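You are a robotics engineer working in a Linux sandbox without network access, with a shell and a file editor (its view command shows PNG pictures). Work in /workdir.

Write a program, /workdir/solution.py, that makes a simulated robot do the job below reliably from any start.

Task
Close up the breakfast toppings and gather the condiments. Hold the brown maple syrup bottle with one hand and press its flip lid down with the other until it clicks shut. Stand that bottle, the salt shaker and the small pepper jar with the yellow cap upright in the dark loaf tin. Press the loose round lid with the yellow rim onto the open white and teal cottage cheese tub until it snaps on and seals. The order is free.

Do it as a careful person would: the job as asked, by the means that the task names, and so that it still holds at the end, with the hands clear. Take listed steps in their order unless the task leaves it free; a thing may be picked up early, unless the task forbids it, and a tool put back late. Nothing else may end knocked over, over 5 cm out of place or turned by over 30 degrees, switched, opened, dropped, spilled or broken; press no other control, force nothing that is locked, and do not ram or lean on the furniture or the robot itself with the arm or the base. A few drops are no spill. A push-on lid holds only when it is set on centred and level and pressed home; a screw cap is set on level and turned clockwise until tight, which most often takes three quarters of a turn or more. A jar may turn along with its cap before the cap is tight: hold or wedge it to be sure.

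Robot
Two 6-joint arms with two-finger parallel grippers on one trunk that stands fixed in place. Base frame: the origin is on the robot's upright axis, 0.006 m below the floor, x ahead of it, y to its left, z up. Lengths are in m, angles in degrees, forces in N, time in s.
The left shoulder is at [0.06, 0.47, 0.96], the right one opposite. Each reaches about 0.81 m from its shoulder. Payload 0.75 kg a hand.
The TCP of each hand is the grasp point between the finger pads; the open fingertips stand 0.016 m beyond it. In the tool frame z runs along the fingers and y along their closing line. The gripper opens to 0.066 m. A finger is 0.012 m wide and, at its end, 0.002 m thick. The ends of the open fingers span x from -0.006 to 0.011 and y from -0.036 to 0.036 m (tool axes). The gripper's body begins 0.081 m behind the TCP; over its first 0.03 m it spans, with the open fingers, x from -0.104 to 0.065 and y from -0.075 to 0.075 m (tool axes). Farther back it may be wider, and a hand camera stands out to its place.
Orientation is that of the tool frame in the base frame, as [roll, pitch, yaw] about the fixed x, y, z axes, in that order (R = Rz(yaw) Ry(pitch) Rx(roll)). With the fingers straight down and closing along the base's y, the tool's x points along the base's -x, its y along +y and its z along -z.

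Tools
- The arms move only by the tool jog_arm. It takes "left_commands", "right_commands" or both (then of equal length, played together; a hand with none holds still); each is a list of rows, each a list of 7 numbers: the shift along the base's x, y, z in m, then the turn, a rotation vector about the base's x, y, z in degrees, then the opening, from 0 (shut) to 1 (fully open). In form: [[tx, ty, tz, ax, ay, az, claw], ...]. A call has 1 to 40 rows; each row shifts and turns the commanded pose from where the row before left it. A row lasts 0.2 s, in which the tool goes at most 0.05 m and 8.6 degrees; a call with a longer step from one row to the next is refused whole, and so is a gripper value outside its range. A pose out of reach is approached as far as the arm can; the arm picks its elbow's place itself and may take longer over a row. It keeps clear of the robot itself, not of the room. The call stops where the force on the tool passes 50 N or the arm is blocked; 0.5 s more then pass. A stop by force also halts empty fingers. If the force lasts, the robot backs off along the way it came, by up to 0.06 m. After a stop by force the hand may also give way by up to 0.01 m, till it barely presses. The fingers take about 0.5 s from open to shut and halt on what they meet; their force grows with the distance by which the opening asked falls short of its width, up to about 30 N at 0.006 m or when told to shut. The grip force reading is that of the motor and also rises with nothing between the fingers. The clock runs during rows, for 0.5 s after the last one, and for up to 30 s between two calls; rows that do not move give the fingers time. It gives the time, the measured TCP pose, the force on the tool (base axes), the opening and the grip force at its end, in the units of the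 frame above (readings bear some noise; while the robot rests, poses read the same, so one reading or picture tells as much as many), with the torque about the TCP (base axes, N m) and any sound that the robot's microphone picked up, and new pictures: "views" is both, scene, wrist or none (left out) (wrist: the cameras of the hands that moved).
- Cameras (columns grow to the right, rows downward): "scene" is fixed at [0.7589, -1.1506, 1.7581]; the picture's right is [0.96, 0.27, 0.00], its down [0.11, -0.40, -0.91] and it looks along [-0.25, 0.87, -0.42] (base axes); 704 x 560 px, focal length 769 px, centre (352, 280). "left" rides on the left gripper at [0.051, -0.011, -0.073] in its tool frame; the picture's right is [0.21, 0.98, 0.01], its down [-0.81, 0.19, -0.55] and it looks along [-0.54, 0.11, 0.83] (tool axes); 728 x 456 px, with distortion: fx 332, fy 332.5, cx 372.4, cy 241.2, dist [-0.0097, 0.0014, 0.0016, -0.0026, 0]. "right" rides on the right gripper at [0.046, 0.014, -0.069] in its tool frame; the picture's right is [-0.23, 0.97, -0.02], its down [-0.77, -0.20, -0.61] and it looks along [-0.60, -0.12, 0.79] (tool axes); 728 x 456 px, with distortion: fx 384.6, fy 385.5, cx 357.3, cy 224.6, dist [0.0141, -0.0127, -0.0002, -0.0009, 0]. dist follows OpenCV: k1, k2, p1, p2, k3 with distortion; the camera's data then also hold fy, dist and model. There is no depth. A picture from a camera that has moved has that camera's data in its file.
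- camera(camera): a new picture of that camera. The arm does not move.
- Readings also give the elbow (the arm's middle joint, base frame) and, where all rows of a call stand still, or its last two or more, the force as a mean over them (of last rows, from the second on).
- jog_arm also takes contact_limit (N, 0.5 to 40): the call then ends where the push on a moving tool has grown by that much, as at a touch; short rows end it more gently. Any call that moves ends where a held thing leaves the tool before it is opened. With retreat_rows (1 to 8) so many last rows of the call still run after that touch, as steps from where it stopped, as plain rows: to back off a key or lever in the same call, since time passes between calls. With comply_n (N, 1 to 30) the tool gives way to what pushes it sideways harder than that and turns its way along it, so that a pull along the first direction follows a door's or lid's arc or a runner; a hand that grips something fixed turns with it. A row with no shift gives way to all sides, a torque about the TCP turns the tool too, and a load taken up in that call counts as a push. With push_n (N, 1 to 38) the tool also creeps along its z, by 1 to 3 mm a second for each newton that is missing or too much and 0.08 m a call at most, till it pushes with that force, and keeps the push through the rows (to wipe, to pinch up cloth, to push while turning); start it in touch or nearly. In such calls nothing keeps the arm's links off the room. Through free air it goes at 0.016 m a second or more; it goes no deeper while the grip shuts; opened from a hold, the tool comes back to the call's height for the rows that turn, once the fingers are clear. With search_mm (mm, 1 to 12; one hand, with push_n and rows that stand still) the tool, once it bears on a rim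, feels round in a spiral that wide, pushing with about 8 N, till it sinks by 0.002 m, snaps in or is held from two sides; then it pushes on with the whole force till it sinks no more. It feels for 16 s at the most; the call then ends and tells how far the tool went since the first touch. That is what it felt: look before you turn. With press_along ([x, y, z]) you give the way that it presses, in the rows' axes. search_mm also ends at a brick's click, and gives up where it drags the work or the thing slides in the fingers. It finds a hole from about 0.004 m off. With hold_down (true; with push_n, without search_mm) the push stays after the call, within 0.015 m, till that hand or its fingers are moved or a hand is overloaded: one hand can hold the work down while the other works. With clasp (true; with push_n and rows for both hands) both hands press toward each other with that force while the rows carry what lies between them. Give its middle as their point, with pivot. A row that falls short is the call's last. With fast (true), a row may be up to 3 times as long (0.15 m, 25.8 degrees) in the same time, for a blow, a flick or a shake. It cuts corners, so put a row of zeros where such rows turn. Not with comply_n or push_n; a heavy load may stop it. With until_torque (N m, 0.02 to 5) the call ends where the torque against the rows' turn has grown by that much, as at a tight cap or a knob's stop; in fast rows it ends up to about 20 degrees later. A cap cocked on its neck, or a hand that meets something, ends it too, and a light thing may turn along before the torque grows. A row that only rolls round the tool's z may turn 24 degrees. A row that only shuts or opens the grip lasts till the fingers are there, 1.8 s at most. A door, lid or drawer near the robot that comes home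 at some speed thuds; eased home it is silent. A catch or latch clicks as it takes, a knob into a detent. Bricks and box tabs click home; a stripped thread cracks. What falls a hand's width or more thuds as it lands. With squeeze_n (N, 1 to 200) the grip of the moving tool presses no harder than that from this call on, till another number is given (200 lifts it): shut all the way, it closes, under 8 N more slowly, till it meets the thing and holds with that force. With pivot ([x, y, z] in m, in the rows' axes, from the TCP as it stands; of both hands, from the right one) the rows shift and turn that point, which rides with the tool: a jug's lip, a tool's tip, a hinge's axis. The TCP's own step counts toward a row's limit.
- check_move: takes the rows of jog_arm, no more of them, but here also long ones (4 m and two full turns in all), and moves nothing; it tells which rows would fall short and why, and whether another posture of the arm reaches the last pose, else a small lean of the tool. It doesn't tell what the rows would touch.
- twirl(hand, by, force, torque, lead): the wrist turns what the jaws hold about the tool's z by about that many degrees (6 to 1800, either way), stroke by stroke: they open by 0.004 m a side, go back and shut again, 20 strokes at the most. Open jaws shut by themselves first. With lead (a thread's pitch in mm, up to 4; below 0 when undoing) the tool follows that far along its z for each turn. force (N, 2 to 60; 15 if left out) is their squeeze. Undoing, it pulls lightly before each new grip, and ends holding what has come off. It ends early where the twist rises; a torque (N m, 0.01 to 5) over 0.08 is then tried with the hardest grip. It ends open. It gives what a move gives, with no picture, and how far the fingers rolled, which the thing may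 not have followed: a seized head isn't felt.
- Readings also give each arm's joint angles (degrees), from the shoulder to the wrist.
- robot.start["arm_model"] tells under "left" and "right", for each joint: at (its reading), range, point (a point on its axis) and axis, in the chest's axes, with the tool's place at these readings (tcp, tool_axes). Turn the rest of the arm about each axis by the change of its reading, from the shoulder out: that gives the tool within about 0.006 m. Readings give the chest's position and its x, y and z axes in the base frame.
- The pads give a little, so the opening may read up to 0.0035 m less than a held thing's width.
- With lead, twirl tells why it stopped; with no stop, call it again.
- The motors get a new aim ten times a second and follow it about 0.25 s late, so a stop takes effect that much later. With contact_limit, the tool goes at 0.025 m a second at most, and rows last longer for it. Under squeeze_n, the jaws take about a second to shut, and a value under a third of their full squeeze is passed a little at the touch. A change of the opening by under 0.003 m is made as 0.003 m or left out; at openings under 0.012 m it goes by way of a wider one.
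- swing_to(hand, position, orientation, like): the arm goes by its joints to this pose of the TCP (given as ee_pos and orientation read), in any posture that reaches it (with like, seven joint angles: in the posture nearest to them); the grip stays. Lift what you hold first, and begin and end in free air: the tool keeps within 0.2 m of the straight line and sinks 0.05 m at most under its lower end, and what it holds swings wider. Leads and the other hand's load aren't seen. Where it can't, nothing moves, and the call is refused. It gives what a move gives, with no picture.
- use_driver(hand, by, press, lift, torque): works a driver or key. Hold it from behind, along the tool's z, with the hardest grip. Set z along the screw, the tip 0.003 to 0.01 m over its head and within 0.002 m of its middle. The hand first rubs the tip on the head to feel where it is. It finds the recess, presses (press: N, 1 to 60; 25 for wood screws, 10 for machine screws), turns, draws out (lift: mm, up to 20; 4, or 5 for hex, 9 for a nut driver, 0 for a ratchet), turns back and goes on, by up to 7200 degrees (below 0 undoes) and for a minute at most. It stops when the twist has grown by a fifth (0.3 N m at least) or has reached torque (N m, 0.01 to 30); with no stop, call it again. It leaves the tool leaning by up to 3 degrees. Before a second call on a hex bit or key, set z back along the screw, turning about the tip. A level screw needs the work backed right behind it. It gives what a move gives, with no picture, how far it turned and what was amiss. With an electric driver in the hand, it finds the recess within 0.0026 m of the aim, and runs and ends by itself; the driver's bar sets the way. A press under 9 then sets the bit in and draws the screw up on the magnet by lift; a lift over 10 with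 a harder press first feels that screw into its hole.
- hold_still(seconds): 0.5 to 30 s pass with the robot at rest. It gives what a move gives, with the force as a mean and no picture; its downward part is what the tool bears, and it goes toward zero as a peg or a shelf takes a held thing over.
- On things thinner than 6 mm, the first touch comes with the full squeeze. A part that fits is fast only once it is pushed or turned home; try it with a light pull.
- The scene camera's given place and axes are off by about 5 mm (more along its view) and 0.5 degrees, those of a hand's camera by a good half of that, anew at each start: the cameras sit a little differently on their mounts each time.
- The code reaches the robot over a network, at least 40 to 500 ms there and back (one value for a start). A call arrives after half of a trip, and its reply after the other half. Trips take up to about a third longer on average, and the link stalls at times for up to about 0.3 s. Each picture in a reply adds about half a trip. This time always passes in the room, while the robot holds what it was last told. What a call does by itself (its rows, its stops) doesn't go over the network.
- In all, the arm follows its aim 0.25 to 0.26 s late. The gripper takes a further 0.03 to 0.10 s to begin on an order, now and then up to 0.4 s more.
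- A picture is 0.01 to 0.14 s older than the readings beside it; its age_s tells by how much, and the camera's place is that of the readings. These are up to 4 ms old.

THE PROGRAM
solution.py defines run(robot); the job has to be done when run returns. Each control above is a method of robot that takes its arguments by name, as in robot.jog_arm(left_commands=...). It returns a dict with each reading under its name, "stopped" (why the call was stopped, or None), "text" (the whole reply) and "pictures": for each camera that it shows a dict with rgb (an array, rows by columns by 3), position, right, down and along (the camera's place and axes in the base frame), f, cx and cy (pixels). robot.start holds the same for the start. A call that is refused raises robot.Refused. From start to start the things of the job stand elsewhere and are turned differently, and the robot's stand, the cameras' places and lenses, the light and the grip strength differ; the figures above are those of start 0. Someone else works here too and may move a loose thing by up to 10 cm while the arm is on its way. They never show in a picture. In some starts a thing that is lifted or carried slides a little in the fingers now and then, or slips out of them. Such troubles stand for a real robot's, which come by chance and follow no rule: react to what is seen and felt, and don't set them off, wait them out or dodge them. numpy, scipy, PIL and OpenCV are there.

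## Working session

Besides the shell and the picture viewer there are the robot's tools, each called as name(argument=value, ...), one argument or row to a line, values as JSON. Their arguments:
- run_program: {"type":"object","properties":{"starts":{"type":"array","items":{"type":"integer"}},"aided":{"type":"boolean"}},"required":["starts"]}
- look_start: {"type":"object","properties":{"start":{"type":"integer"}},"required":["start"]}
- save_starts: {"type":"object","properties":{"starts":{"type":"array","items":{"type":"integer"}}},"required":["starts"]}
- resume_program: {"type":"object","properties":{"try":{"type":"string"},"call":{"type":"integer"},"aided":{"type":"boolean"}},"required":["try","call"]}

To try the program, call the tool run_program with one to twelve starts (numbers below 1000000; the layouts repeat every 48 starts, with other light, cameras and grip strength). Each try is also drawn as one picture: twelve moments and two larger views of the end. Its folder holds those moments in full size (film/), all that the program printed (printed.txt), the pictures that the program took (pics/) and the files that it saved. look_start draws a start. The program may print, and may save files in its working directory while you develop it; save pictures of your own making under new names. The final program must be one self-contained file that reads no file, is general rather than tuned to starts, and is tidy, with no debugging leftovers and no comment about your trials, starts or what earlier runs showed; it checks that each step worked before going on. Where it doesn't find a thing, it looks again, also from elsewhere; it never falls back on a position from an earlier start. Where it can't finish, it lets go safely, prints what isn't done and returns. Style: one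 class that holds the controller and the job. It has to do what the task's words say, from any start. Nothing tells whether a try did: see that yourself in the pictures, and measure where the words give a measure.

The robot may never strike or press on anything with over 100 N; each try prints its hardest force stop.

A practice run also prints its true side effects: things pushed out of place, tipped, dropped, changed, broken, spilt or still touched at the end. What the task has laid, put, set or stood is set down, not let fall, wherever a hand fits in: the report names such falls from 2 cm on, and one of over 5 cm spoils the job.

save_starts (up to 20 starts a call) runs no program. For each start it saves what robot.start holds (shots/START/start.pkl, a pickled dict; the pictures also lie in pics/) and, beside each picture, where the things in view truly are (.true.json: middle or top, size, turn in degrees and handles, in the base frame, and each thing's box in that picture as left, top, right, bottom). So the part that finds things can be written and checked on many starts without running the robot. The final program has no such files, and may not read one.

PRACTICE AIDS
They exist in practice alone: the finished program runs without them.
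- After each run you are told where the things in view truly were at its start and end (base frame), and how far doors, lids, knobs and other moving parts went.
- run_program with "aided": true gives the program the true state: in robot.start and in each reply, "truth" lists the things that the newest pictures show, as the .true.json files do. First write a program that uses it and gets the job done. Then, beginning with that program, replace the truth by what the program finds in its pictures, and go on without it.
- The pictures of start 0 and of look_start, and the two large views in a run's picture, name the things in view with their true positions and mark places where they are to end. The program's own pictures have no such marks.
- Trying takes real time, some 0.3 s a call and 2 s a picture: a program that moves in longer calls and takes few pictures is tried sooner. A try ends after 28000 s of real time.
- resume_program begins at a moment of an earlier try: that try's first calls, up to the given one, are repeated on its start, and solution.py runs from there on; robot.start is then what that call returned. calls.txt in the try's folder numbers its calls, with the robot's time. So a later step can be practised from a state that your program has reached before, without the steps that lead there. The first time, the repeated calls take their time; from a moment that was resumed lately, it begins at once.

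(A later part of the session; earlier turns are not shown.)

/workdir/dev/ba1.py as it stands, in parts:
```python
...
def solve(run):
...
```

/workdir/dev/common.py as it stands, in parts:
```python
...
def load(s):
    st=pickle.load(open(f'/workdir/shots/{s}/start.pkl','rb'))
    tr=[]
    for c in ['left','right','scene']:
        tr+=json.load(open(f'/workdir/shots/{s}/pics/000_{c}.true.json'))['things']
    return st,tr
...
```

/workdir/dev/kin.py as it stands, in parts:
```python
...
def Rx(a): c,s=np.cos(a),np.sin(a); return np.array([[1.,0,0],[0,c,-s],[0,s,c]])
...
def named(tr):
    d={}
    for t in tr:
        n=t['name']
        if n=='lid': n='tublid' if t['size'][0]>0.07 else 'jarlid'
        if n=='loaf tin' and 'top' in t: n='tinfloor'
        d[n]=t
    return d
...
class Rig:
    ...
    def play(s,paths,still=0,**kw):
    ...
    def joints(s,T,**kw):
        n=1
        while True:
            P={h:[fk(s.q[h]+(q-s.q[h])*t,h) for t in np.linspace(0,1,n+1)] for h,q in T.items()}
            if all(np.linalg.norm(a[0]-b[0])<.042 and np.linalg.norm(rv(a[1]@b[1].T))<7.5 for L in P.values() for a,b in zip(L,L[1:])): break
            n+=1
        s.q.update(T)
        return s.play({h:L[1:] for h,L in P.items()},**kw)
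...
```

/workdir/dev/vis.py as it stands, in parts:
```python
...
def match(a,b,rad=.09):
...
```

```bash
mkdir -p /workdir/dev/parts && cd /workdir/dev && cat > parts/00_head.py <<'EOF'
"""Shut the syrup bottle and the cheese tub, and gather the condiments in the loaf tin.

The hand cameras first survey the counter. Its speckled top ties all pictures together, which
gives the counter's height and the errors of the joints and cameras. Things are found by fitting
their outlines to the pictures, and every move is planned against what has been found.
"""
from itertools import product
from types import SimpleNamespace

import cv2
import numpy as np
from scipy import ndimage
from scipy.optimize import least_squares
from scipy.spatial.transform import Rotation

HANDS = ("left", "right")
OTHER = {"left": "right", "right": "left"}
SIDE = {"left": 1.0, "right": -1.0}
UP = np.array([0.0, 0.0, 1.0])
DEG = np.pi / 180

# The arms. Joints run from the waist to the wrist's roll.
UPPER_ARM, FOREARM, HAND, ELBOW_SET = 0.30585, 0.3, 0.1997, 11.23 * DEG
JOINT_LOW = np.array([-150, -95, 22, -168, -99, -168]) * DEG
JOINT_HIGH = np.array([150, 65, 165, 168, 121, 168]) * DEG
JOINT_PLAY = np.array([0.1, 0.8, 0.75, 0.0, 0.1, 0.0]) * DEG
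OPENING, FINGERTIP = 0.066, 0.016

# Unknowns of the calibration with their expected sizes. Each arm has six joint offsets, the sag
# of three joints, and the shift and turn of its camera; then the scene camera and the counter.
ARM_SPREAD = np.r_[np.array([1, 1, 1, 3, 3, 3, 0.4, 0.4, 0.2]) * DEG, [0.003] * 3, [0.25 * DEG] * 3]
SPREAD = np.r_[ARM_SPREAD, ARM_SPREAD, [0.007] * 3, [0.5 * DEG] * 3, 0.1]
UNKNOWNS = {"left": slice(0, 15), "right": slice(15, 30), "scene": slice(30, 36)}
USUAL_COUNTER = 0.86
#CONSTANTS

def unit(vector):
    vector = np.asarray(vector, float)
    return vector / np.linalg.norm(vector, axis=-1, keepdims=True)


def wrap(angle):
    return (angle + np.pi) % (2 * np.pi) - np.pi


def heading(angle):
    """Level unit vector(s) at an angle from the base's x axis."""
    return np.stack([np.cos(angle), np.sin(angle), np.zeros_like(angle)], -1)


def bearing(vector):
    return np.arctan2(vector[..., 1], vector[..., 0])


def rot_y(angle):
    c, s = np.cos(angle), np.sin(angle)
    return np.array([[c, 0, s], [0, 1.0, 0], [-s, 0, c]])


def rot_z(angle):
    c, s = np.cos(angle), np.sin(angle)
    return np.array([[c, -s, 0], [s, c, 0], [0, 0, 1.0]])


def rotation(vector):
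    return cv2.Rodrigues(np.asarray(vector, float))[0]


def turn_between(start, end):
    return Rotation.from_matrix(end @ start.T).as_rotvec()


def tool_axes(yaw, lean, roll=0.0):
    """Fingers down, leant forward towards the heading `yaw`, then rolled about themselves."""
    return rot_z(yaw) @ rot_y(np.pi - lean) @ rot_z(roll)


def shoulder(hand):
    return np.array([0.06, 0.47 * SIDE[hand], 0.96])


def elbow(hand, q):
    return shoulder(hand) + UPPER_ARM * rot_z(q[0]) @ rot_y(q[1] + ELBOW_SET)[:, 2]


def forward(hand, q):
    """Position and axes of the tool at the joint angles q."""
    forearm = rot_z(q[0]) @ rot_y(q[1] + q[2])
    axes = forearm @ rot_z(q[3]) @ rot_y(q[4]) @ rot_z(q[5])
    return elbow(hand, q) + FOREARM * forearm[:, 2] + HAND * axes[:, 2], axes


def inverse(hand, position, axes, bend=1):
    """Joint angles for a tool pose with the wrist bent to the side `bend`, or None."""
    wrist = position - HAND * axes[:, 2] - shoulder(hand)
    cosine = (wrist @ wrist - UPPER_ARM**2 - FOREARM**2) / (2 * UPPER_ARM * FOREARM)
    if abs(cosine) > 1:
        return None
    fold = np.arccos(cosine)
    lift = np.arctan2(np.hypot(*wrist[:2]), wrist[2]) - np.arctan2(
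        FOREARM * np.sin(fold), UPPER_ARM + FOREARM * cosine)
    m = (rot_z(bearing(wrist)) @ rot_y(lift + fold)).T @ axes
    s = np.sign(bend)
    q = np.array([bearing(wrist), lift - ELBOW_SET, fold + ELBOW_SET,
                  np.arctan2(s * m[1, 2], s * m[0, 2]), s * np.arccos(min(m[2, 2], 1.0)),
                  np.arctan2(s * m[2, 1], -s * m[2, 0])])
    return q if (q > JOINT_LOW).all() and (q < JOINT_HIGH).all() else None


def project(view, points):
    """Pixels (column, row) of points of the base frame; far outside for what is out of sight."""
    local = (points - view.position) @ view.axes
    depth = np.maximum(local[..., 2], 1e-4)
    x, y = np.clip(local[..., 0] / depth, -1.7, 1.7), np.clip(local[..., 1] / depth, -1.2, 1.2)
    k1, k2, p1, p2, k3 = view.distortion
    r = x * x + y * y
    radial = 1 + r * (k1 + r * (k2 + r * k3))
    return np.stack([x * radial + 2 * p1 * x * y + p2 * (r + 2 * x * x),
                     y * radial + p1 * (r + 2 * y * y) + 2 * p2 * x * y],
                    -1) * view.lens.diagonal()[:2] + view.lens[:2, 2]


def rays(view, pixels):
    """Unit directions in the base frame along which pixels look."""
    pixels = np.asarray(pixels, float).reshape(-1, 1, 2)
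    flat = cv2.undistortPoints(pixels, view.lens, view.distortion).reshape(-1, 2)
    return unit(np.c_[flat, np.ones(len(flat))]) @ view.axes.T


def on_level(origin, directions, height):
    """Where rays meet a level plane."""
    return origin + directions * (height - origin[..., 2:]) / directions[..., 2:]


def level_grid(low, high, step, height):
    x, y = np.meshgrid(np.arange(low[0], high[0], step), np.arange(low[1], high[1], step),
                       indexing="ij")
    return np.stack([x, y, np.full_like(x, height)], -1)


def sample(image, pixels):
    """The image at a two-dimensional array of pixels; zero outside."""
    return cv2.remap(image, pixels.astype(np.float32), None, cv2.INTER_LINEAR)

#FUNCTIONS

class Job:
    """The controller of both arms and the job that they do."""

    def __init__(self, robot):
        self.robot = robot
        self.reading = robot.start
        self.aim = {hand: self.joints(hand) for hand in HANDS}
        self.play = {hand: np.zeros(6) for hand in HANDS}
        self.opening = {hand: min(robot.start[hand + "_width"], OPENING) for hand in HANDS}
        self.errors = np.zeros(len(SPREAD))
        self.views = []
        self.ties = []
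#INIT
EOF
cat > parts/20_calib.py <<'EOF'

    # ---------------------------------------------------------------- pictures and calibration

    @property
    def counter(self):
        return USUAL_COUNTER + self.errors[-1]

    def joint_errors(self, hand, q, errors=None):
        """By how much the true joint angles exceed those that are read."""
        e = (self.errors if errors is None else errors)[UNKNOWNS[hand]]
        upper, fore = np.sin(q[1] + ELBOW_SET), np.sin(q[1] + q[2])
        wrist = fore * np.cos(q[3]) * np.cos(q[4]) + np.cos(q[1] + q[2]) * np.sin(q[4])
        return e[:6] + [0, e[6] * (upper + 0.6 * fore), e[7] * fore, 0, e[8] * wrist, 0]

    def camera_pose(self, view, errors):
        """Where a picture was truly taken from, given the calibration `errors`."""
        e = errors[UNKNOWNS[view.camera]]
        position, axes = view.told
        if view.camera != "scene":
            read_at, read_axes = forward(view.camera, view.q)
            true_at, true_axes = forward(
                view.camera, view.q + self.joint_errors(view.camera, view.q, errors))
            turn = true_axes @ read_axes.T
            position, axes = true_at + turn @ (position - read_at), turn @ axes
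        return position + axes @ e[-6:-3], axes @ rotation(e[-3:])

    def add_view(self, camera, picture):
        axes = np.array([picture["right"], picture["down"], picture["along"]]).T
        view = SimpleNamespace(
            camera=camera, rgb=np.ascontiguousarray(picture["rgb"], np.uint8), number=len(self.views),
            told=(np.array(picture["position"], float), Rotation.from_matrix(axes).as_matrix()),
            lens=np.array([[picture["f"], 0, picture["cx"] - 0.5],
                           [0, picture.get("fy", picture["f"]), picture["cy"] - 0.5], [0, 0, 1]]),
            distortion=np.array(picture.get("dist", np.zeros(5)), float),
            q=None if camera == "scene" else self.joints(camera))
        view.position, view.axes = self.camera_pose(view, self.errors)
        self.views.append(view)
        return view

    def find_speckles(self, view):
        """Feature points of a picture, found after it is redrawn as the counter from above."""
        if view.camera == "scene":
            step, low, high = 0.002, (0.19, -0.9), (1.0, 0.9)
        else:
            reach = np.clip(1.4 * (view.position[2] - self.counter), 0.25, 0.5)
            step, low, high = 0.0012, view.position[:2] - reach, view.position[:2] + reach
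            low[0], high[0] = max(low[0], 0.19), max(high[0], 0.3)
        grid = level_grid(low, high, step, self.counter)
        grey = sample(cv2.cvtColor(view.rgb, cv2.COLOR_RGB2GRAY), project(view, grid))
        mask = cv2.erode((cv2.medianBlur(grey, 9) > 55).astype(np.uint8), np.ones((11, 11)))
        sift = cv2.SIFT_create(2000, contrastThreshold=0.012, enable_precise_upscale=True)
        points = list({point.pt: point for point in sift.detect(grey, mask)}.values())
        for point in points:
            point.angle = 0
        points, view.looks = sift.compute(grey, points) if points else ((), None)
        view.spots = np.array([point.pt[::-1] for point in points]).reshape(-1, 2) * step + low
        spots = np.c_[view.spots, np.full(len(points), self.counter)]
        view.sights = unit(spots - view.position) @ view.axes

    def tie(self, view, earlier, slack):
        """Record the speckles that a picture shares with earlier ones."""
        self.find_speckles(view)
        for old in earlier:
            if min(len(view.spots), len(old.spots)) < 15:
                continue
            unlike = ((view.looks**2).sum(1)[:, None] + (old.looks**2).sum(1)
                      - 2 * view.looks @ old.looks.T)
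            a, b = view.spots.astype(np.float32), old.spots.astype(np.float32)
            unlike[(a**2).sum(1)[:, None] + (b**2).sum(1) - 2 * a @ b.T > slack**2] = 1e6
            rows, best = np.arange(len(a)), unlike.argmin(1)
            first = unlike[rows, best]
            mutual = first <= unlike.min(0)[best]
            unlike[rows, best] = 1e6
            rows = rows[mutual & (first < 0.6 * unlike.min(1)) & (first < 80000)]
            if len(rows) < 15:
                continue
            _, fits = cv2.findHomography(a[rows], b[best[rows]], cv2.RANSAC, 0.0015)
            rows = rows[fits.ravel() > 0]
            if len(rows) >= 15 and a[rows].std(0).max() > 0.025:
                rows = rows[np.linspace(0, len(rows) - 1, min(len(rows), 50)).astype(int)]
                self.ties.append((view, old, view.sights[rows], old.sights[best[rows]]))

    def calibrate(self, tolerances=(2, 1, 1)):
        """Find the errors that make tied speckles fall on the same spot of the counter."""
        count = len(SPREAD)
        for tolerance in tolerances:
            normal, gradient = np.diag(SPREAD**-2.0), self.errors / SPREAD**2
            slopes = [self.camera_slopes(view) for view in self.views]
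            for a, b, sights_a, sights_b in self.ties:
                miss, jacobian, spread = 0, 0, 0.0002**2 * np.eye(2)
                for sign, view, sights in ((1, a, sights_a), (-1, b, sights_b)):
                    ray = sights @ view.axes.T
                    spot = on_level(view.position, ray, self.counter)
                    arm, run = spot - view.position, ray[:, :2] / ray[:, 2:]
                    shift = np.concatenate([np.tile(np.eye(2), (len(ray), 1, 1)), -run[..., None]], 2)
                    slope = np.concatenate([shift, np.cross(arm[:, None], shift)], 2) @ slopes[view.number]
                    slope[..., -1] = run
                    miss, jacobian = miss + sign * spot[:, :2], jacobian + sign * slope
                    blur = 0.7 * np.linalg.norm(arm, axis=1) / view.lens[0, 0]
                    spread = spread + blur[:, None, None]**2 * shift @ shift.transpose(0, 2, 1)
                whiten = np.linalg.inv(np.linalg.cholesky(spread))
                miss = whiten @ miss[..., None]
                trust = (1 + (miss**2).sum(1, keepdims=True) / tolerance**2)**-0.5
                jacobian = (trust * whiten @ jacobian).reshape(-1, count)
                normal += jacobian.T @ jacobian
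                gradient += jacobian.T @ (trust * miss).ravel()
            self.errors = self.errors - np.linalg.solve(normal, gradient)
            for view in self.views:
                view.position, view.axes = self.camera_pose(view, self.errors)

    def camera_slopes(self, view):
        """How the shift and turn of a camera depend on each unknown of the calibration."""
        slopes, step = np.zeros((6, len(SPREAD))), 1e-5
        for index in range(len(SPREAD))[UNKNOWNS[view.camera]]:
            errors = self.errors.copy()
            errors[index] += step
            position, axes = self.camera_pose(view, errors)
            turn = axes @ view.axes.T
            slopes[:, index] = np.r_[position - view.position, turn[2, 1], turn[0, 2], turn[1, 0]] / step
        return slopes

    def calibrate_anew(self):
        """Calibrate roughly, then tie the pictures again as they look with that correction."""
        for slack, tolerances in ((0.2, (100, 50, 20, 10, 5, 2)), (0.02, (3, 2, 1, 1, 1))):
            self.ties = []
            for view in self.views:
                self.tie(view, self.views[:view.number], slack)
            self.calibrate(tolerances)
EOF
cat > build.py <<'EOF'
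import glob,re
P=sorted(glob.glob('/workdir/dev/parts/*.py'))
head=open(P[0]).read(); sec={'CONSTANTS':'','FUNCTIONS':'','INIT':'','BODY':''}
for p in P[1:]:
    cur='BODY'
    for l in open(p):
        m=re.match(r'#(CONSTANTS|FUNCTIONS|INIT|BODY)\s*$',l)
        if m: cur=m.group(1)
        else: sec[cur]+=l
for k in ['CONSTANTS','FUNCTIONS','INIT']: head=head.replace('#'+k+'\n',sec[k])
src=head+sec['BODY']
src=re.sub(r'\n+(?=(def|class) )','\n\n\n',src)
open('/workdir/dev/job.py','w').write(src)
EOF
cat > caltest.py <<'EOF'
import pickle,time,sys
from job import *
from kin import named
np.set_printoptions(precision=2,suppress=True,linewidth=180)
for run in sys.argv[1:]:
    L=pickle.load(open(f'/workdir/runs/{run}/log.pkl','rb')); T=named(L[0]['truth'])
    for idx in ([0,1,5,7,9,11,13,14,18],[0,1,5,9,14]):
        j=Job(SimpleNamespace(start=L[0])); t=time.time()
        for i in idx:
            j.reading=L[i]
            for c,p in L[i]['pictures'].items(): j.add_view(c,p)
        j.calibrate_anew()
        print(run,len(j.views),len(j.ties),round(time.time()-t,1),'z %.4f'%j.counter,T['dairy tub']['foot_top_z'][0],'scene',j.errors[30:33]*1e3,j.errors[33:36]/DEG,sum(1 for t in j.ties if t[1].camera=='scene'))
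        for h in HANDS:
            e=j.errors[UNKNOWNS[h]]; print('  ',h,e[:6]/DEG,e[6:9]/DEG,e[9:12]*1e3,e[12:]/DEG)
        # lid check
        lid=T['tublid']; out=[]
        for v in j.views:
            g=level_grid(np.array(lid['centre'][:2])-.07,np.array(lid['centre'][:2])+.07,.0005,j.counter+lid['size'][2]); im=sample(v.rgb,project(v,g)).astype(float)
            m=(im[...,1]+im[...,2])/2-im[...,0]>40; n,lab,st,_=cv2.connectedComponentsWithStats(m.astype(np.uint8))
            if n<2: continue
            m=ndimage.binary_fill_holes(lab==1+st[1:,4].argmax())
            if m.sum()>12000: out.append([*(g[m].mean(0)[:2]-lid['centre'][:2])*1e3,np.sqrt(m.sum()/np.pi)/lid['size'][0]/10])
        print('   lid',np.array(out).tolist().__repr__()[:0],np.array(out).T)
EOF
python3 build.py && python3 caltest.py 005_start1 005_start18 005_start6
```

```text
Traceback (most recent call last):
  File "/workdir/dev/caltest.py", line 8, in <module>
    j=Job(SimpleNamespace(start=L[0])); t=time.time()
  File "/workdir/dev/job.py", line 152, in __init__
    self.aim = {hand: self.joints(hand) for hand in HANDS}
                      ^^^^^^^^^^^
AttributeError: 'Job' object has no attribute 'joints'
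```

```bash
cd /workdir/dev && cat > parts/10_motion.py <<'EOF'

    # ---------------------------------------------------------------- moving the arms

    def joints(self, hand):
        """The joint angles as read, counted the same way for both arms."""
        q = np.delete(self.reading[hand + "_joint angles"], 2) * DEG
        q[[0, 3, 5]] *= -SIDE[hand]
        return q

    def posture(self, hand):
        """The true joint angles."""
        q = self.joints(hand)
        return q + self.joint_errors(hand, q)

    def pose(self, hand):
        return forward(hand, self.posture(hand))

    def rows_for(self, hand, path):
        """Rows that lead through true postures, allowing for the joints' sag and sticking."""
        last = self.posture(hand)
        sag = self.aim[hand] - self.joints(hand) - self.play[hand]
        rows = []
        for q in path:
            moving = np.abs(q - last) > 0.08 * DEG
            self.play[hand] = np.where(moving, np.sign(q - last) * JOINT_PLAY, self.play[hand])
            last = np.where(moving, q, last)
            aim = q - self.joint_errors(hand, q) + sag + self.play[hand]
            (here, here_axes), (there, there_axes) = forward(hand, self.aim[hand]), forward(hand, aim)
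            step = np.r_[there - here, turn_between(here_axes, there_axes) / DEG]
            parts = 1 + int(max(np.linalg.norm(step[:3]) / 0.049, np.linalg.norm(step[3:]) / 8.4))
            rows += [[*map(float, step / parts), self.opening[hand] / OPENING]] * parts
            self.aim[hand] = aim
        return rows

    def follow(self, paths, rest=0, **options):
        """Play paths of postures, one for each hand that moves. True if they ran to their end."""
        rows = {hand: self.rows_for(hand, path) for hand, path in paths.items()}
        count = max(max(map(len, rows.values())) + rest, 1)
        for hand, own in rows.items():
            own += [[0.0] * 6 + [self.opening[hand] / OPENING]] * (count - len(own))
        for first in range(0, count, 40):
            commands = {hand + "_commands": own[first:first + 40] for hand, own in rows.items()}
            self.reading = self.robot.jog_arm(**commands, **options)
            if self.reading["stopped"] or "out of reach" in self.reading["text"]:
                for hand in paths:
                    self.forget_aim(hand)
                return False
        return True

    def forget_aim(self, hand):
        """Start over from the readings after the robot has changed its aim by itself."""
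        self.aim[hand], self.play[hand] = self.joints(hand), np.zeros(6)

    def joint_path(self, hand, start, end, step=0.04):
        """Postures evenly spaced in the joints, at most `step` of tool travel apart."""
        poses = [forward(hand, q) for q in np.linspace(start, end, 9)]
        travel = max(max(np.linalg.norm(b[0] - a[0]), 0.32 * np.linalg.norm(turn_between(a[1], b[1])))
                     for a, b in zip(poses, poses[1:]))
        return list(np.linspace(start, end, 2 + int(8 * travel / step))[1:])

    def straight_path(self, hand, start, position, axes=None, step=0.02):
        """Postures along a straight line of the tool, or None where the arm cannot follow it."""
        here, here_axes = forward(hand, start)
        turn = np.zeros(3) if axes is None else turn_between(here_axes, axes)
        count = 1 + int(max(np.linalg.norm(position - here), 0.2 * np.linalg.norm(turn)) / step)
        path = [start]
        for part in np.arange(1, count + 1) / count:
            q = inverse(hand, here + part * (position - here), rotation(part * turn) @ here_axes, start[4])
            if q is None or np.abs(q - path[-1]).max() > 30 * DEG:
                return None
            path.append(q)
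        return path[1:]

    def settle(self, hand, q, tolerance=0.0012):
        """Nudge the arm until it stands in the posture q."""
        position, axes = forward(hand, q)
        for _ in range(4):
            here, here_axes = self.pose(hand)
            if (np.linalg.norm(here - position) < tolerance
                    and np.linalg.norm(turn_between(here_axes, axes)) < 10 * tolerance):
                return
            self.follow({hand: [q]})

    def set_fingers(self, hand, opening, rest=3, **options):
        self.opening[hand] = float(np.clip(opening, 0, OPENING))
        self.follow({hand: []}, rest, **options)
        return self.reading[hand + "_width"]
EOF
python3 build.py && python3 caltest.py 005_start1 005_start18 005_start6
```

```text
005_start1 19 120 9.4 z 0.8876 0.889 scene [-6.92 -3.85 -3.64] [-0.25  0.19 -0.03] 18
   left [-0.2   0.17 -0.05 -0.27 -2.72 -0.91] [-0.1   0.23 -0.05] [ 0.33  1.61 -1.  ] [0.06 0.15 0.06]
   right [ 0.42  0.05  0.86 -2.04 -0.99 -0.51] [-0.05 -0.66 -0.  ] [-1.79 -0.16  3.04] [-0.14  0.1   0.08]
   lid  [[ 3.51  3.15  3.04  3.26  4.79]
 [-4.26 -3.74 -2.79 -3.72 -3.97]
 [76.78 76.34 76.23 76.97 74.92]]
005_start1 11 36 4.2 z 0.8870 0.889 scene [-7.03 -3.05 -2.91] [-0.27  0.19 -0.05] 10
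   left [-0.25 -0.13  0.76 -0.29 -3.18 -1.  ] [-0.08  0.1  -0.03] [ 0.62  1.66 -1.52] [0.06 0.09 0.05]
   right [ 0.46 -0.19  0.33 -2.02 -0.91 -0.54] [ 0.06 -0.07  0.16] [-1.21 -0.66  4.54] [-0.07  0.06  0.06]
   lid  [[ 2.72  2.44  2.34]
 [-3.99 -3.45 -2.72]
 [76.68 76.3  76.18]]
005_start18 19 137 10.0 z 0.8283 0.829 scene [-2.53  1.45 -9.24] [-0.01  0.09 -0.08] 16
   left [-1.13  0.37 -1.41  3.43  2.11  0.19] [-0.03  0.77  0.28] [-1.14 -3.   -3.17] [ 0.39  0.09 -0.03]
   right [ 0.31  0.53  0.75 -1.28  1.8  -1.74] [-0.31 -1.01  0.07] [-3.94 -0.67 -0.42] [ 0.09 -0.    0.01]
   lid  [[-6.5  -5.37 -6.3  -4.99 -5.46 -5.53]
 [ 0.63 -0.77 -0.39 -0.99 -0.52 -0.69]
 [75.77 76.08 76.27 75.79 75.89 76.19]]
005_start18 11 44 5.1 z 0.8288 0.829 scene [-2.79  0.95 -9.32] [-0.02  0.1  -0.12] 8
   left [-1.13  0.6  -0.41  3.44  1.6   0.02] [-0.1   0.28 -0.28] [-0.55 -1.53 -7.03] [ 0.27 -0.02 -0.03]
   right [ 0.31  0.66 -0.54 -1.28  1.98 -1.78] [-0.27  0.06 -0.07] [-3.74 -0.98 -0.76] [ 0.   -0.05 -0.01]
   lid  [[-6.31 -6.11 -5.16]
 [ 0.67 -0.36 -0.43]
 [75.77 76.27 75.92]]
005_start6 19 115 9.1 z 0.9094 0.91 scene [7.98 4.35 1.34] [ 0.02  0.29 -0.01] 18
   left [ 0.79 -0.25  0.61 -2.32 -0.37 -0.29] [-0.02 -0.09 -0.05] [ 2.19 -0.74  2.67] [-0.06  0.13  0.03]
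   right [ 1.58  0.36 -0.55 -4.77  0.21 -5.59] [ 0.08 -0.04  0.07] [-0.33 -1.58 -0.76] [-0.15  0.12  0.01]
   lid  []
005_start6 11 36 4.4 z 0.9109 0.91 scene [8.16 2.73 1.12] [-0.    0.33  0.05] 10
   left [ 0.66  0.1   0.1  -2.32 -0.2  -0.34] [-0.19  0.11 -0.15] [ 2.58 -0.21  1.26] [-0.08  0.08  0.03]
   right [ 1.64  0.05 -0.71 -4.84  0.22 -5.51] [0.1  0.32 0.23] [-0.05 -1.29 -0.71] [-0.04  0.1   0.04]
   lid  []
```

```bash
cd /workdir/dev && cat > caltest2.py <<'EOF'
import pickle,time,sys
from job import *
from kin import named,Rx
np.set_printoptions(precision=2,suppress=True,linewidth=200)
# extra per arm: base3 tilt2 len2 twist3 f1 k1
for run in sys.argv[1:]:
    L=pickle.load(open(f'/workdir/runs/{run}/log.pkl','rb')); T=named(L[0]['truth'])
    j=Job(SimpleNamespace(start=L[0]))
    for i in [0,1,5,6,7,8,9,10,11,12,13,14,15,16,17,18]:
        j.reading=L[i]
        for c,p in L[i]['pictures'].items(): j.add_view(c,p)
    j.calibrate_anew()
    ties=[t for t in j.ties if t[1].camera!='scene']
    A=np.concatenate([[t[0].number]*len(t[2][::3]) for t in ties]);B=np.concatenate([[t[1].number]*len(t[2][::3]) for t in ties])
    dA=np.vstack([t[2][::3] for t in ties]);dB=np.vstack([t[3][::3] for t in ties])
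    def poses(x):
        P=[];R=[];F=[]
        for v in j.views:
            if v.camera=='scene': P.append(v.position);R.append(v.axes);F.append(0);continue
            h=v.camera; e=x[37:][:12] if h=='left' else x[49:]
            q=v.q+j.joint_errors(h,v.q,x[:37])
            R0=Rx(e[3])@rot_y(e[4])@rot_z(q[0])@Rx(e[7]); el=shoulder(h)+e[:3]+R0@rot_y(q[1]+ELBOW_SET)[:,2]*(UPPER_ARM+e[5])
            R2=R0@rot_y(q[1]+q[2]); w=el+R2[:,2]*(FOREARM+e[6]); Rt=R2@rot_z(q[3])@Rx(e[8])@rot_y(q[4])@Rx(e[9])@rot_z(q[5]); pt=w+HAND*Rt[:,2]
            pr,Rr=forward(h,v.q); t=Rt@Rr.T; p=pt+t@(v.told[0]-pr); a=t@v.told[1]; m=x[UNKNOWNS[h]]
            P.append(p+a@m[-6:-3]);R.append(a@rotation(m[-3:]));F.append(e[10])
        return np.array(P),np.array(R),np.array(F)
    ex=np.r_[[.005]*3,[.3*DEG]*2,[.002]*2,[.3*DEG]*3,.01,.01]; S=np.r_[SPREAD,ex,ex]
    for name,idx in [('none',[]),('f',[10]),('base',[0,1,2]),('tilt',[3,4]),('base+tilt',[0,1,2,3,4]),('len',[5,6]),('all',range(11))]:
        free=list(range(30))+[36]+[37+i for i in idx]+[49+i for i in idx]; x0=np.r_[j.errors,np.zeros(24)]
        def f(y):
            x=x0.copy(); x[free]=y*S[free]; P,R,F=poses(x); z=USUAL_COUNTER+x[36]
            a=dA*np.c_[1+F[A],1+F[A],np.ones(len(A))];b=dB*np.c_[1+F[B],1+F[B],np.ones(len(A))]
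            X=(on_level(P[A],np.einsum('nij,nj->ni',R[A],a),z)+on_level(P[B],np.einsum('nij,nj->ni',R[B],b),z))/2
            def e(I,d):
                v=np.einsum('nji,nj->ni',R[I],X-P[I]); return (v[:,:2]/v[:,2:]-d[:,:2]/d[:,2:])*1000/(1+F[I][:,None])
            r=np.c_[e(A,a),e(B,b)]; r=r/(1+(r**2).sum(1,keepdims=True))**.3
            return np.r_[r.ravel(),y]
        s=least_squares(f,x0[free]/S[free],max_nfev=8); x=x0.copy(); x[free]=s.x*S[free]; P,R,F=poses(x); z=USUAL_COUNTER+x[36]
        lid=T['tublid']; out=[]
        for v,p,r,ff in zip(j.views,P,R,F):
            if v.camera=='scene': continue
            v=SimpleNamespace(**vars(v)); v.position=p; v.axes=r; v.lens=v.lens.copy(); v.lens[[0,1],[0,1]]/=1+ff
            g=level_grid(np.array(lid['centre'][:2])-.07,np.array(lid['centre'][:2])+.07,.0005,z+lid['size'][2]); im=sample(v.rgb,project(v,g)).astype(float)
            m=(im[...,1]+im[...,2])/2-im[...,0]>30; n,lab,st,_=cv2.connectedComponentsWithStats(m.astype(np.uint8))
            if n<2: continue
            m=ndimage.binary_fill_holes(lab==1+st[1:,4].argmax())
            if m.sum()>12000: out.append([*(g[m].mean(0)[:2]-lid['centre'][:2])*1e3])
        print(run,name,'cost %.1f'%s.cost,'z %.4f'%z,'lid',np.median(out,0))
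        if name in('base+tilt','all'):
          for k,h in enumerate(HANDS):
            e=x[UNKNOWNS[h]]; E=x[37+12*k:]; print('   ',e[:6]/DEG,e[6:9]/DEG,e[9:12]*1e3,'base',E[:3]*1e3,E[3:5]/DEG,'len',E[5:7]*1e3,'tw',E[7:10]/DEG,'f%.2f'%(E[10]*100))
EOF
time python3 caltest2.py 005_start1 005_start18 2>&1 | grep -v -i warn
```

```text
005_start1 none cost 2260.7 z 0.8893 lid [ 3.52 -3.43]
005_start1 f cost 2254.1 z 0.8893 lid [ 3.48 -3.43]
005_start1 base cost 2233.2 z 0.8891 lid [ 3.27 -3.84]
005_start1 tilt cost 1997.3 z 0.8891 lid [ 3.28 -3.86]
005_start1 base+tilt cost 1976.5 z 0.8890 lid [ 3.13 -4.07]
    [-0.24  0.4  -0.84 -0.29 -2.41 -0.96] [-0.08  0.6   0.17] [0.47 0.76 0.94] base [ 0.14 -0.1   0.94] [-0.03 -0.26] len [0. 0.] tw [0. 0. 0.] f0.00
    [ 0.34 -0.05 -0.48 -2.04 -0.45 -0.49] [-0.03  0.1  -0.04] [-1.57  0.35  3.02] base [-0.14  0.11 -0.95] [-0.05  0.24] len [0. 0.] tw [0. 0. 0.] f0.00
005_start1 len cost 2251.2 z 0.8892 lid [ 3.48 -3.56]
005_start1 all cost 1824.0 z 0.8894 lid [ 3.57 -4.56]
    [-0.19  0.16 -0.53 -0.21 -2.44 -0.9 ] [-0.01  0.49  0.12] [0.55 0.8  0.73] base [0.16 0.37 0.7 ] [ 0.03 -0.23] len [1.   1.46] tw [0.01 0.06 0.11] f0.04
    [ 0.3   0.02 -0.68 -2.05 -0.41 -0.48] [-0.06  0.22 -0.1 ] [-1.63  0.41  2.94] base [-0.16 -0.37 -0.71] [-0.06  0.23] len [0.21 0.27] tw [ 0.04 -0.03  0.  ] f0.05
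005_start18 none cost 2559.8 z 0.8287 lid [-5.97 -0.49]
005_start18 f cost 2554.3 z 0.8287 lid [-6.02 -0.49]
005_start18 base cost 2534.6 z 0.8295 lid [-6.09  0.26]
005_start18 tilt cost 2215.0 z 0.8278 lid [-5.59 -0.82]
005_start18 base+tilt cost 2053.8 z 0.8295 lid [-6.18  0.43]
    [-1.04  0.12 -0.92  3.44  1.96  0.23] [0.04 0.58 0.1 ] [-1.04 -2.42 -4.27] base [-1.01 -2.36  0.14] [ 0.29 -0.1 ] len [0. 0.] tw [0. 0. 0.] f0.00
    [ 0.37 -0.23  0.9  -1.33  1.82 -1.41] [-0.07 -0.86 -0.12] [-3.85 -0.61 -1.73] base [ 1.01  2.35 -0.13] [-0.3   0.29] len [0. 0.] tw [0. 0. 0.] f0.00
005_start18 len cost 2524.3 z 0.8294 lid [-5.74 -0.49]
005_start18 all cost 1973.7 z 0.8293 lid [-5.14 -0.09]
    [-1.03  0.16 -0.6   3.49  1.97  0.27] [0.02 0.22 0.02] [-1.05 -2.7  -4.87] base [-1.   -0.84  0.01] [ 0.34 -0.07] len [1.22 0.9 ] tw [-0.02  0.03  0.03] f-0.07
    [ 0.36 -0.23  0.92 -1.3   1.83 -1.44] [-0.07 -0.88 -0.09] [-3.86 -1.02 -1.09] base [1.   0.84 0.  ] [-0.28  0.28] len [0.98 1.04] tw [-0.03  0.01  0.01] f0.06
real	1m11.876s
user	2m3.586s
sys	0m2.123s
```

```bash
cd /workdir/dev && python3 - <<'EOF'
import re
def sub(f,pairs):
    s=open(f).read()
    for a,b in pairs:
        assert a in s,(f,a); s=s.replace(a,b)
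    open(f,'w').write(s)
sub('parts/00_head.py',[
('''def shoulder(hand):
    return np.array([0.06, 0.47 * SIDE[hand], 0.96])


def elbow(hand, q):
    return shoulder(hand) + UPPER_ARM * rot_z(q[0]) @ rot_y(q[1] + ELBOW_SET)[:, 2]
''','''def elbow(shoulder, q):
    return shoulder[0] + UPPER_ARM * shoulder[1] @ rot_z(q[0]) @ rot_y(q[1] + ELBOW_SET)[:, 2]
'''),
('def forward(hand, q):','def forward(shoulder, q):'),
('forearm = rot_z(q[0])','forearm = shoulder[1] @ rot_z(q[0])'),
('return elbow(hand, q)','return elbow(shoulder, q)'),
('def inverse(hand,','def inverse(shoulder,'),
('wrist = position - HAND * axes[:, 2] - shoulder(hand)','wrist = (position - HAND * axes[:, 2] - shoulder[0]) @ shoulder[1]'),
('m = (rot_z(bearing','m = (shoulder[1] @ rot_z(bearing'),
('UPPER_ARM, FOREARM, HAND, ELBOW_SET =','SHOULDER = {hand: (np.array([0.06, 0.47 * SIDE[hand], 0.96]), np.eye(3)) for hand in HANDS}\nUPPER_ARM, FOREARM, HAND, ELBOW_SET ='),
('''# of three joints, and the shift and turn of its camera; then the scene camera and the counter.
ARM_SPREAD = np.r_[np.array([1, 1, 1, 3, 3, 3, 0.4, 0.4, 0.2]) * DEG, [0.003] * 3, [0.25 * DEG] * 3]''',
'''# of three joints, the shift and tilt of its foot, and the shift and turn of its camera. The scene
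# camera's shift and turn and the counter's height follow.
ARM_SPREAD = np.r_[np.array([1, 0.7, 1, 3, 3, 3, 0.3, 0.3, 0.2]) * DEG, [0.003] * 3, [0.3 * DEG] * 2,
                   [0.0025] * 3, [0.2 * DEG] * 3]'''),
('slice(0, 15), "right": slice(15, 30), "scene": slice(30, 36)','slice(0, 20), "right": slice(20, 40), "scene": slice(40, 46)'),
('        self.views = []\n','        self.shoulder = dict(SHOULDER)\n        self.views = []\n')])
sub('parts/10_motion.py',[
('(here, here_axes), (there, there_axes) = forward(hand, self.aim[hand]), forward(hand, aim)','here, here_axes = forward(SHOULDER[hand], self.aim[hand])\n            there, there_axes = forward(SHOULDER[hand], aim)'),
('forward(hand,','forward(self.shoulder[hand],'),('inverse(hand,','inverse(self.shoulder[hand],')])
sub('parts/20_calib.py',[
('forward(view.camera, view.q)','forward(SHOULDER[view.camera], view.q)'),
('''forward(
                view.camera, view.q + self''','''forward(self.true_shoulder(view.camera, errors),
                                         view.q + self'''),
('    def camera_pose(','''    @staticmethod
    def true_shoulder(hand, errors):
        e = errors[UNKNOWNS[hand]]
        return SHOULDER[hand][0] + e[9:12], rotation([e[12], e[13], 0])

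    def camera_pose('''),
('''                view.position, view.axes = self.camera_pose(view, self.errors)

''','''                view.position, view.axes = self.camera_pose(view, self.errors)
        self.shoulder = {hand: self.true_shoulder(hand, self.errors) for hand in HANDS}

''')])
EOF
cat > ed.py <<'EOF'
def sub(f,pairs):
    f='/workdir/dev/parts/'+f
    s=open(f).read()
    for a,b in pairs:
        assert a in s,(f,a); s=s.replace(a,b)
    open(f,'w').write(s)
EOF
cat > rec.py <<'EOF'
"dev harness: records every call, logs to a file, keeps state for resumes"
import pickle,sys,time,traceback,numpy as np
from kin import named
np.set_printoptions(precision=4,suppress=True,linewidth=200)
LOG=None
def log(*a):
    global LOG
    if LOG is None: LOG=open('dev.txt','w')
    print(*a,file=LOG,flush=True)
class Rec:
    def __init__(s,robot):
        s._r=robot; s.start=robot.start; s.Refused=robot.Refused; s.L=[robot.start]; s.truth=named(robot.start.get('truth') or [])
    def __getattr__(s,n):
        f=getattr(s._r,n)
        def g(**kw):
            r=f(**kw); r['call']=(n,kw); s.L.append(r); s.truth.update(named(r.get('truth') or []))
            hs=[h for h in('left','right') if h+'_commands' in kw or kw.get('hand')==h]
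            x=[l for l in r['text'].split('\n') if not l.startswith(('left_','right_','chest','time','head pan','taken')) and 'joints allow' not in l]
            who=[f.name for f in traceback.extract_stack()[-6:-1] if f.name not in('run','<module>','follow')]
            if n!='camera': log(f'  #{len(s.L)-1}',r.get('time_s'),n,'/'.join(who[-3:]),*[f"{h[0]}{len(kw.get(h+'_commands',[]))} {r[h+'_ee_pos']} F{r[h+'_contact_force']} w{r[h+'_width']} {r[h+'_grasp_force']}" for h in hs],r['stopped'] or '',x or '')
            return r
        return g
    def save(s): pickle.dump(s.L,open('log.pkl','wb'))
def dump(j,name):
    d={k:v for k,v in vars(j).items() if k!='robot'}; pickle.dump(d,open(name+'.pkl','wb')); log('STATE',name,'at call',len(j.robot.L)-1)
def restore(j,path):
    d=pickle.load(open(path,'rb')); d.pop('reading'); vars(j).update(d)
EOF
cat > exp.py <<'EOF'
from job import *
from rec import *
class X(Job):
    def snap(s,*cams):
        return [s.add_view(c,s.robot.camera(camera=c)['pictures'][c]) for c in cams]
    def quick_survey(s):
        for c,p in s.robot.start['pictures'].items(): s.add_view(c,p)
        z0=s.robot.truth['dairy tub']['foot_top_z'][0]
        for x,y,z,yaw,lean,roll in [(.3,.25,.29,-35,5,0),(.4,.45,.28,0,15,-50),(.42,.27,.29,-25,20,80),(.5,.3,.29,-25,45,160),(.36,.25,.3,-35,55,160)]:
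            P={}
            for h in HANDS:
                q=inverse(s.shoulder[h],np.array([x,y*SIDE[h],z0+z]),tool_axes(yaw*DEG*SIDE[h],lean*DEG,roll*DEG*SIDE[h]))
                if q is not None: P[h]=s.joint_path(h,s.posture(h),q)
            if P: s.follow(P,2); s.snap(*P)
        s.calibrate_anew(); log('counter',s.counter,z0)
    def jump(s,h,p,R,bend=1,tol=.0012):
        q=inverse(s.shoulder[h],np.array(p),R,bend); assert q is not None,p
        if np.sign(s.posture(h)[4])!=np.sign(bend):
            qr=q-s.joint_errors(h,q); pp,RR=forward(SHOULDER[h],qr); like=qr/DEG; like[[0,3,5]]*=-SIDE[h]
            s.reading=s.robot.swing_to(hand=h,position=pp.tolist(),orientation=Rotation.from_matrix(RR).as_euler('xyz',degrees=True).tolist(),like=np.insert(like,2,0).tolist()); s.aim[h]=qr; s.play[h]*=0
        else: s.follow({h:s.joint_path(h,s.posture(h),q)})
        if tol: s.settle(h,q,tol)
    def line(s,h,p,R=None,step=.02,tol=.0012,**kw):
        P=s.straight_path(h,s.posture(h),np.array(p),R,step); assert P is not None,(p,s.posture(h)/DEG)
        ok=s.follow({h:P},**kw); log('     miss',((s.pose(h)[0]-p)*1e3).round(1),((s.posture(h)-P[-1])/DEG).round(1),(P[-1]/DEG).round())
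        if tol: s.settle(h,P[-1],tol)
    def lidpos(s,views):
        lid=s.robot.truth['tublid']; out=[]
        for v in views:
            if v.camera=='scene': continue
            g=level_grid(np.array(lid['centre'][:2])-.07,np.array(lid['centre'][:2])+.07,.0005,s.counter+lid['size'][2]); im=sample(v.rgb,project(v,g)).astype(float)
            m=(im[...,1]+im[...,2])/2-im[...,0]>30; n,lab,st,_=cv2.connectedComponentsWithStats(m.astype(np.uint8))
            if n<2: continue
            m=ndimage.binary_fill_holes(lab==1+st[1:,4].argmax())
            if m.sum()>12000: out.append(g[m].mean(0))
        log('lid',np.array(out),lid['centre']); return np.median(out,0)
    def tl(s,n='tublid'):
        t=s.robot.truth[n]; log('   TRUTH',n,{k:v for k,v in t.items() if k in('centre','tilt','yaw','foot_top_z','now')})
EOF
python3 build.py; cat > ../solution.py <<'EOF'
import sys
sys.path.insert(0,'/workdir/dev')
from exp import *
def run(robot):
    r=Rec(robot); j=X(r)
    try:
        j.quick_survey(); h='right'
        c=j.lidpos(j.views); R=r.truth['tublid']['size'][0]/2; j.c=c; j.R=R; zc=j.counter
        yaw=bearing(c-SHOULDER[h][0]); A=tool_axes(yaw,0); y=A[:,1]; u=heading(yaw)
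        j.jump('left',[.3,.4,zc+.29],tool_axes(0,0),tol=0)
        j.jump(h,c+[0,0,.22],A); dump(j,'s1')
        # close look
        j.line(h,c+R*y+[0,0,.03]); j.snap(h)
        # touch table, lid centre, lid rim with shut fingers
        j.set_fingers(h,0)
        for name,p,z in [('table',c-(R+.02)*y,zc),('centre',c,c[2]),('rim',c-(R-.004)*y,c[2])]:
            log(name,z+.016)
            j.line(h,np.r_[p[:2],c[2]+.03]); j.line(h,np.r_[p[:2],z+.024])
            for k in range(5): j.line(h,j.pose(h)[0]-[0,0,.003],A,tol=0); log('      dz',round((j.pose(h)[0][2]-z-.016)*1e3,1))
            j.snap(h)
            j.line(h,np.r_[p[:2],c[2]+.04],A)
        # rim pinch
        j.set_fingers(h,.03); p=c-(R-.003)*y
        j.line(h,np.r_[p[:2],c[2]+.02]); j.line(h,np.r_[p[:2],c[2]+.008],tol=0); j.set_fingers(h,0,6); j.snap(h); j.tl()
        j.line(h,np.r_[p[:2],c[2]+.04],tol=0); j.snap(h); j.tl()
    finally: r.save()
EOF
```

```text
(no output)
```

run_program(
  starts=[1],
  aided=true,
)

```text
start 1: the program ran to its end; ended at 104 s after 96 calls; force stops 0; side effects: the hand isn't clear of yoghurt/cap; picture: runs/006_start1/film.png
truly, at the start (base frame, m): maple flavor bottle middle [0.359, 0.012, 0.975], turned -98.0 degrees; maple flavor bottle flip lid middle [0.395, 0.007, 1.073], turned to 137.3 degrees (shut 0.0, open 150.0); spice jar middle [0.48, 0.266, 0.94], turned -63.0 degrees; salt shaker middle [0.287, -0.074, 0.937], turned 20.0 degrees; dairy tub middle [0.484, -0.208, 0.945], turned -16.0 degrees; flour ramekin middle [0.411, -0.506, 0.913], turned -67.0 degrees; rolling pin middle [0.37, 0.603, 0.918], turned -58.0 degrees; lid middle [0.48, 0.266, 0.986], turned -63.0 degrees; lid middle [0.35, -0.267, 0.894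], turned -95.0 degrees; pastry blender middle [0.428, -0.773, 0.902], turned -91.0 degrees
truly, at the end (base frame, m): maple flavor bottle middle [0.359, 0.012, 0.975], turned -98.0 degrees; maple flavor bottle flip lid middle [0.395, 0.007, 1.073], turned to 137.3 degrees (shut 0.0, open 150.0); loaf tin top [0.543, 0.039, 0.893], turned 158.0 degrees; spice jar middle [0.48, 0.266, 0.94], turned -63.0 degrees; salt shaker middle [0.287, -0.074, 0.937], turned 20.0 degrees; dairy tub middle [0.484, -0.208, 0.945], turned -16.0 degrees; lid middle [0.36, -0.264, 0.894], turned -95.0 degrees; flour ramekin middle [0.411, -0.506, 0.913], turned -67.0 degrees; cereal bowl middle [0.666, -0.309, 0.927], turned -89.0 degrees; lid middle [0.48, 0.266, 0.986], turned -63.0 degrees; rolling pin middle [0.37, 0.603, 0.918], turned -58.0 degrees; island right drawer middle [0.497, -0.574, 0.745], slid to 0.0 (shut 0.0, open 0.413); loaf tin middle [0.543, 0.039, 0.925], turned 158.0 degrees; island middle drawer middle [0.505, 0.032, 0.745], slid to 0.0 (shut 0.0, open 0.413); teaspoon middle [0.652, -0.622, 0.896], turned -10.0 degrees; butter pack middle [0.797, -0.469, 0.91], turned -88.0 degrees
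truly, parts that move: maple flavor bottle flip lid turns from 0 (shut) to 150 (open) degrees: 137.3 at the start, 137.3 to 137.3 on the way, 137.3 at the end; island right drawer slides from 0 (shut) to 413 (open) mm: 0 at the start, 0 to 0 on the way, 0 at the end; island middle drawer slides from 0 (shut) to 413 (open) mm: 0 at the start, 0 to 0 on the way, 0 at the end
```

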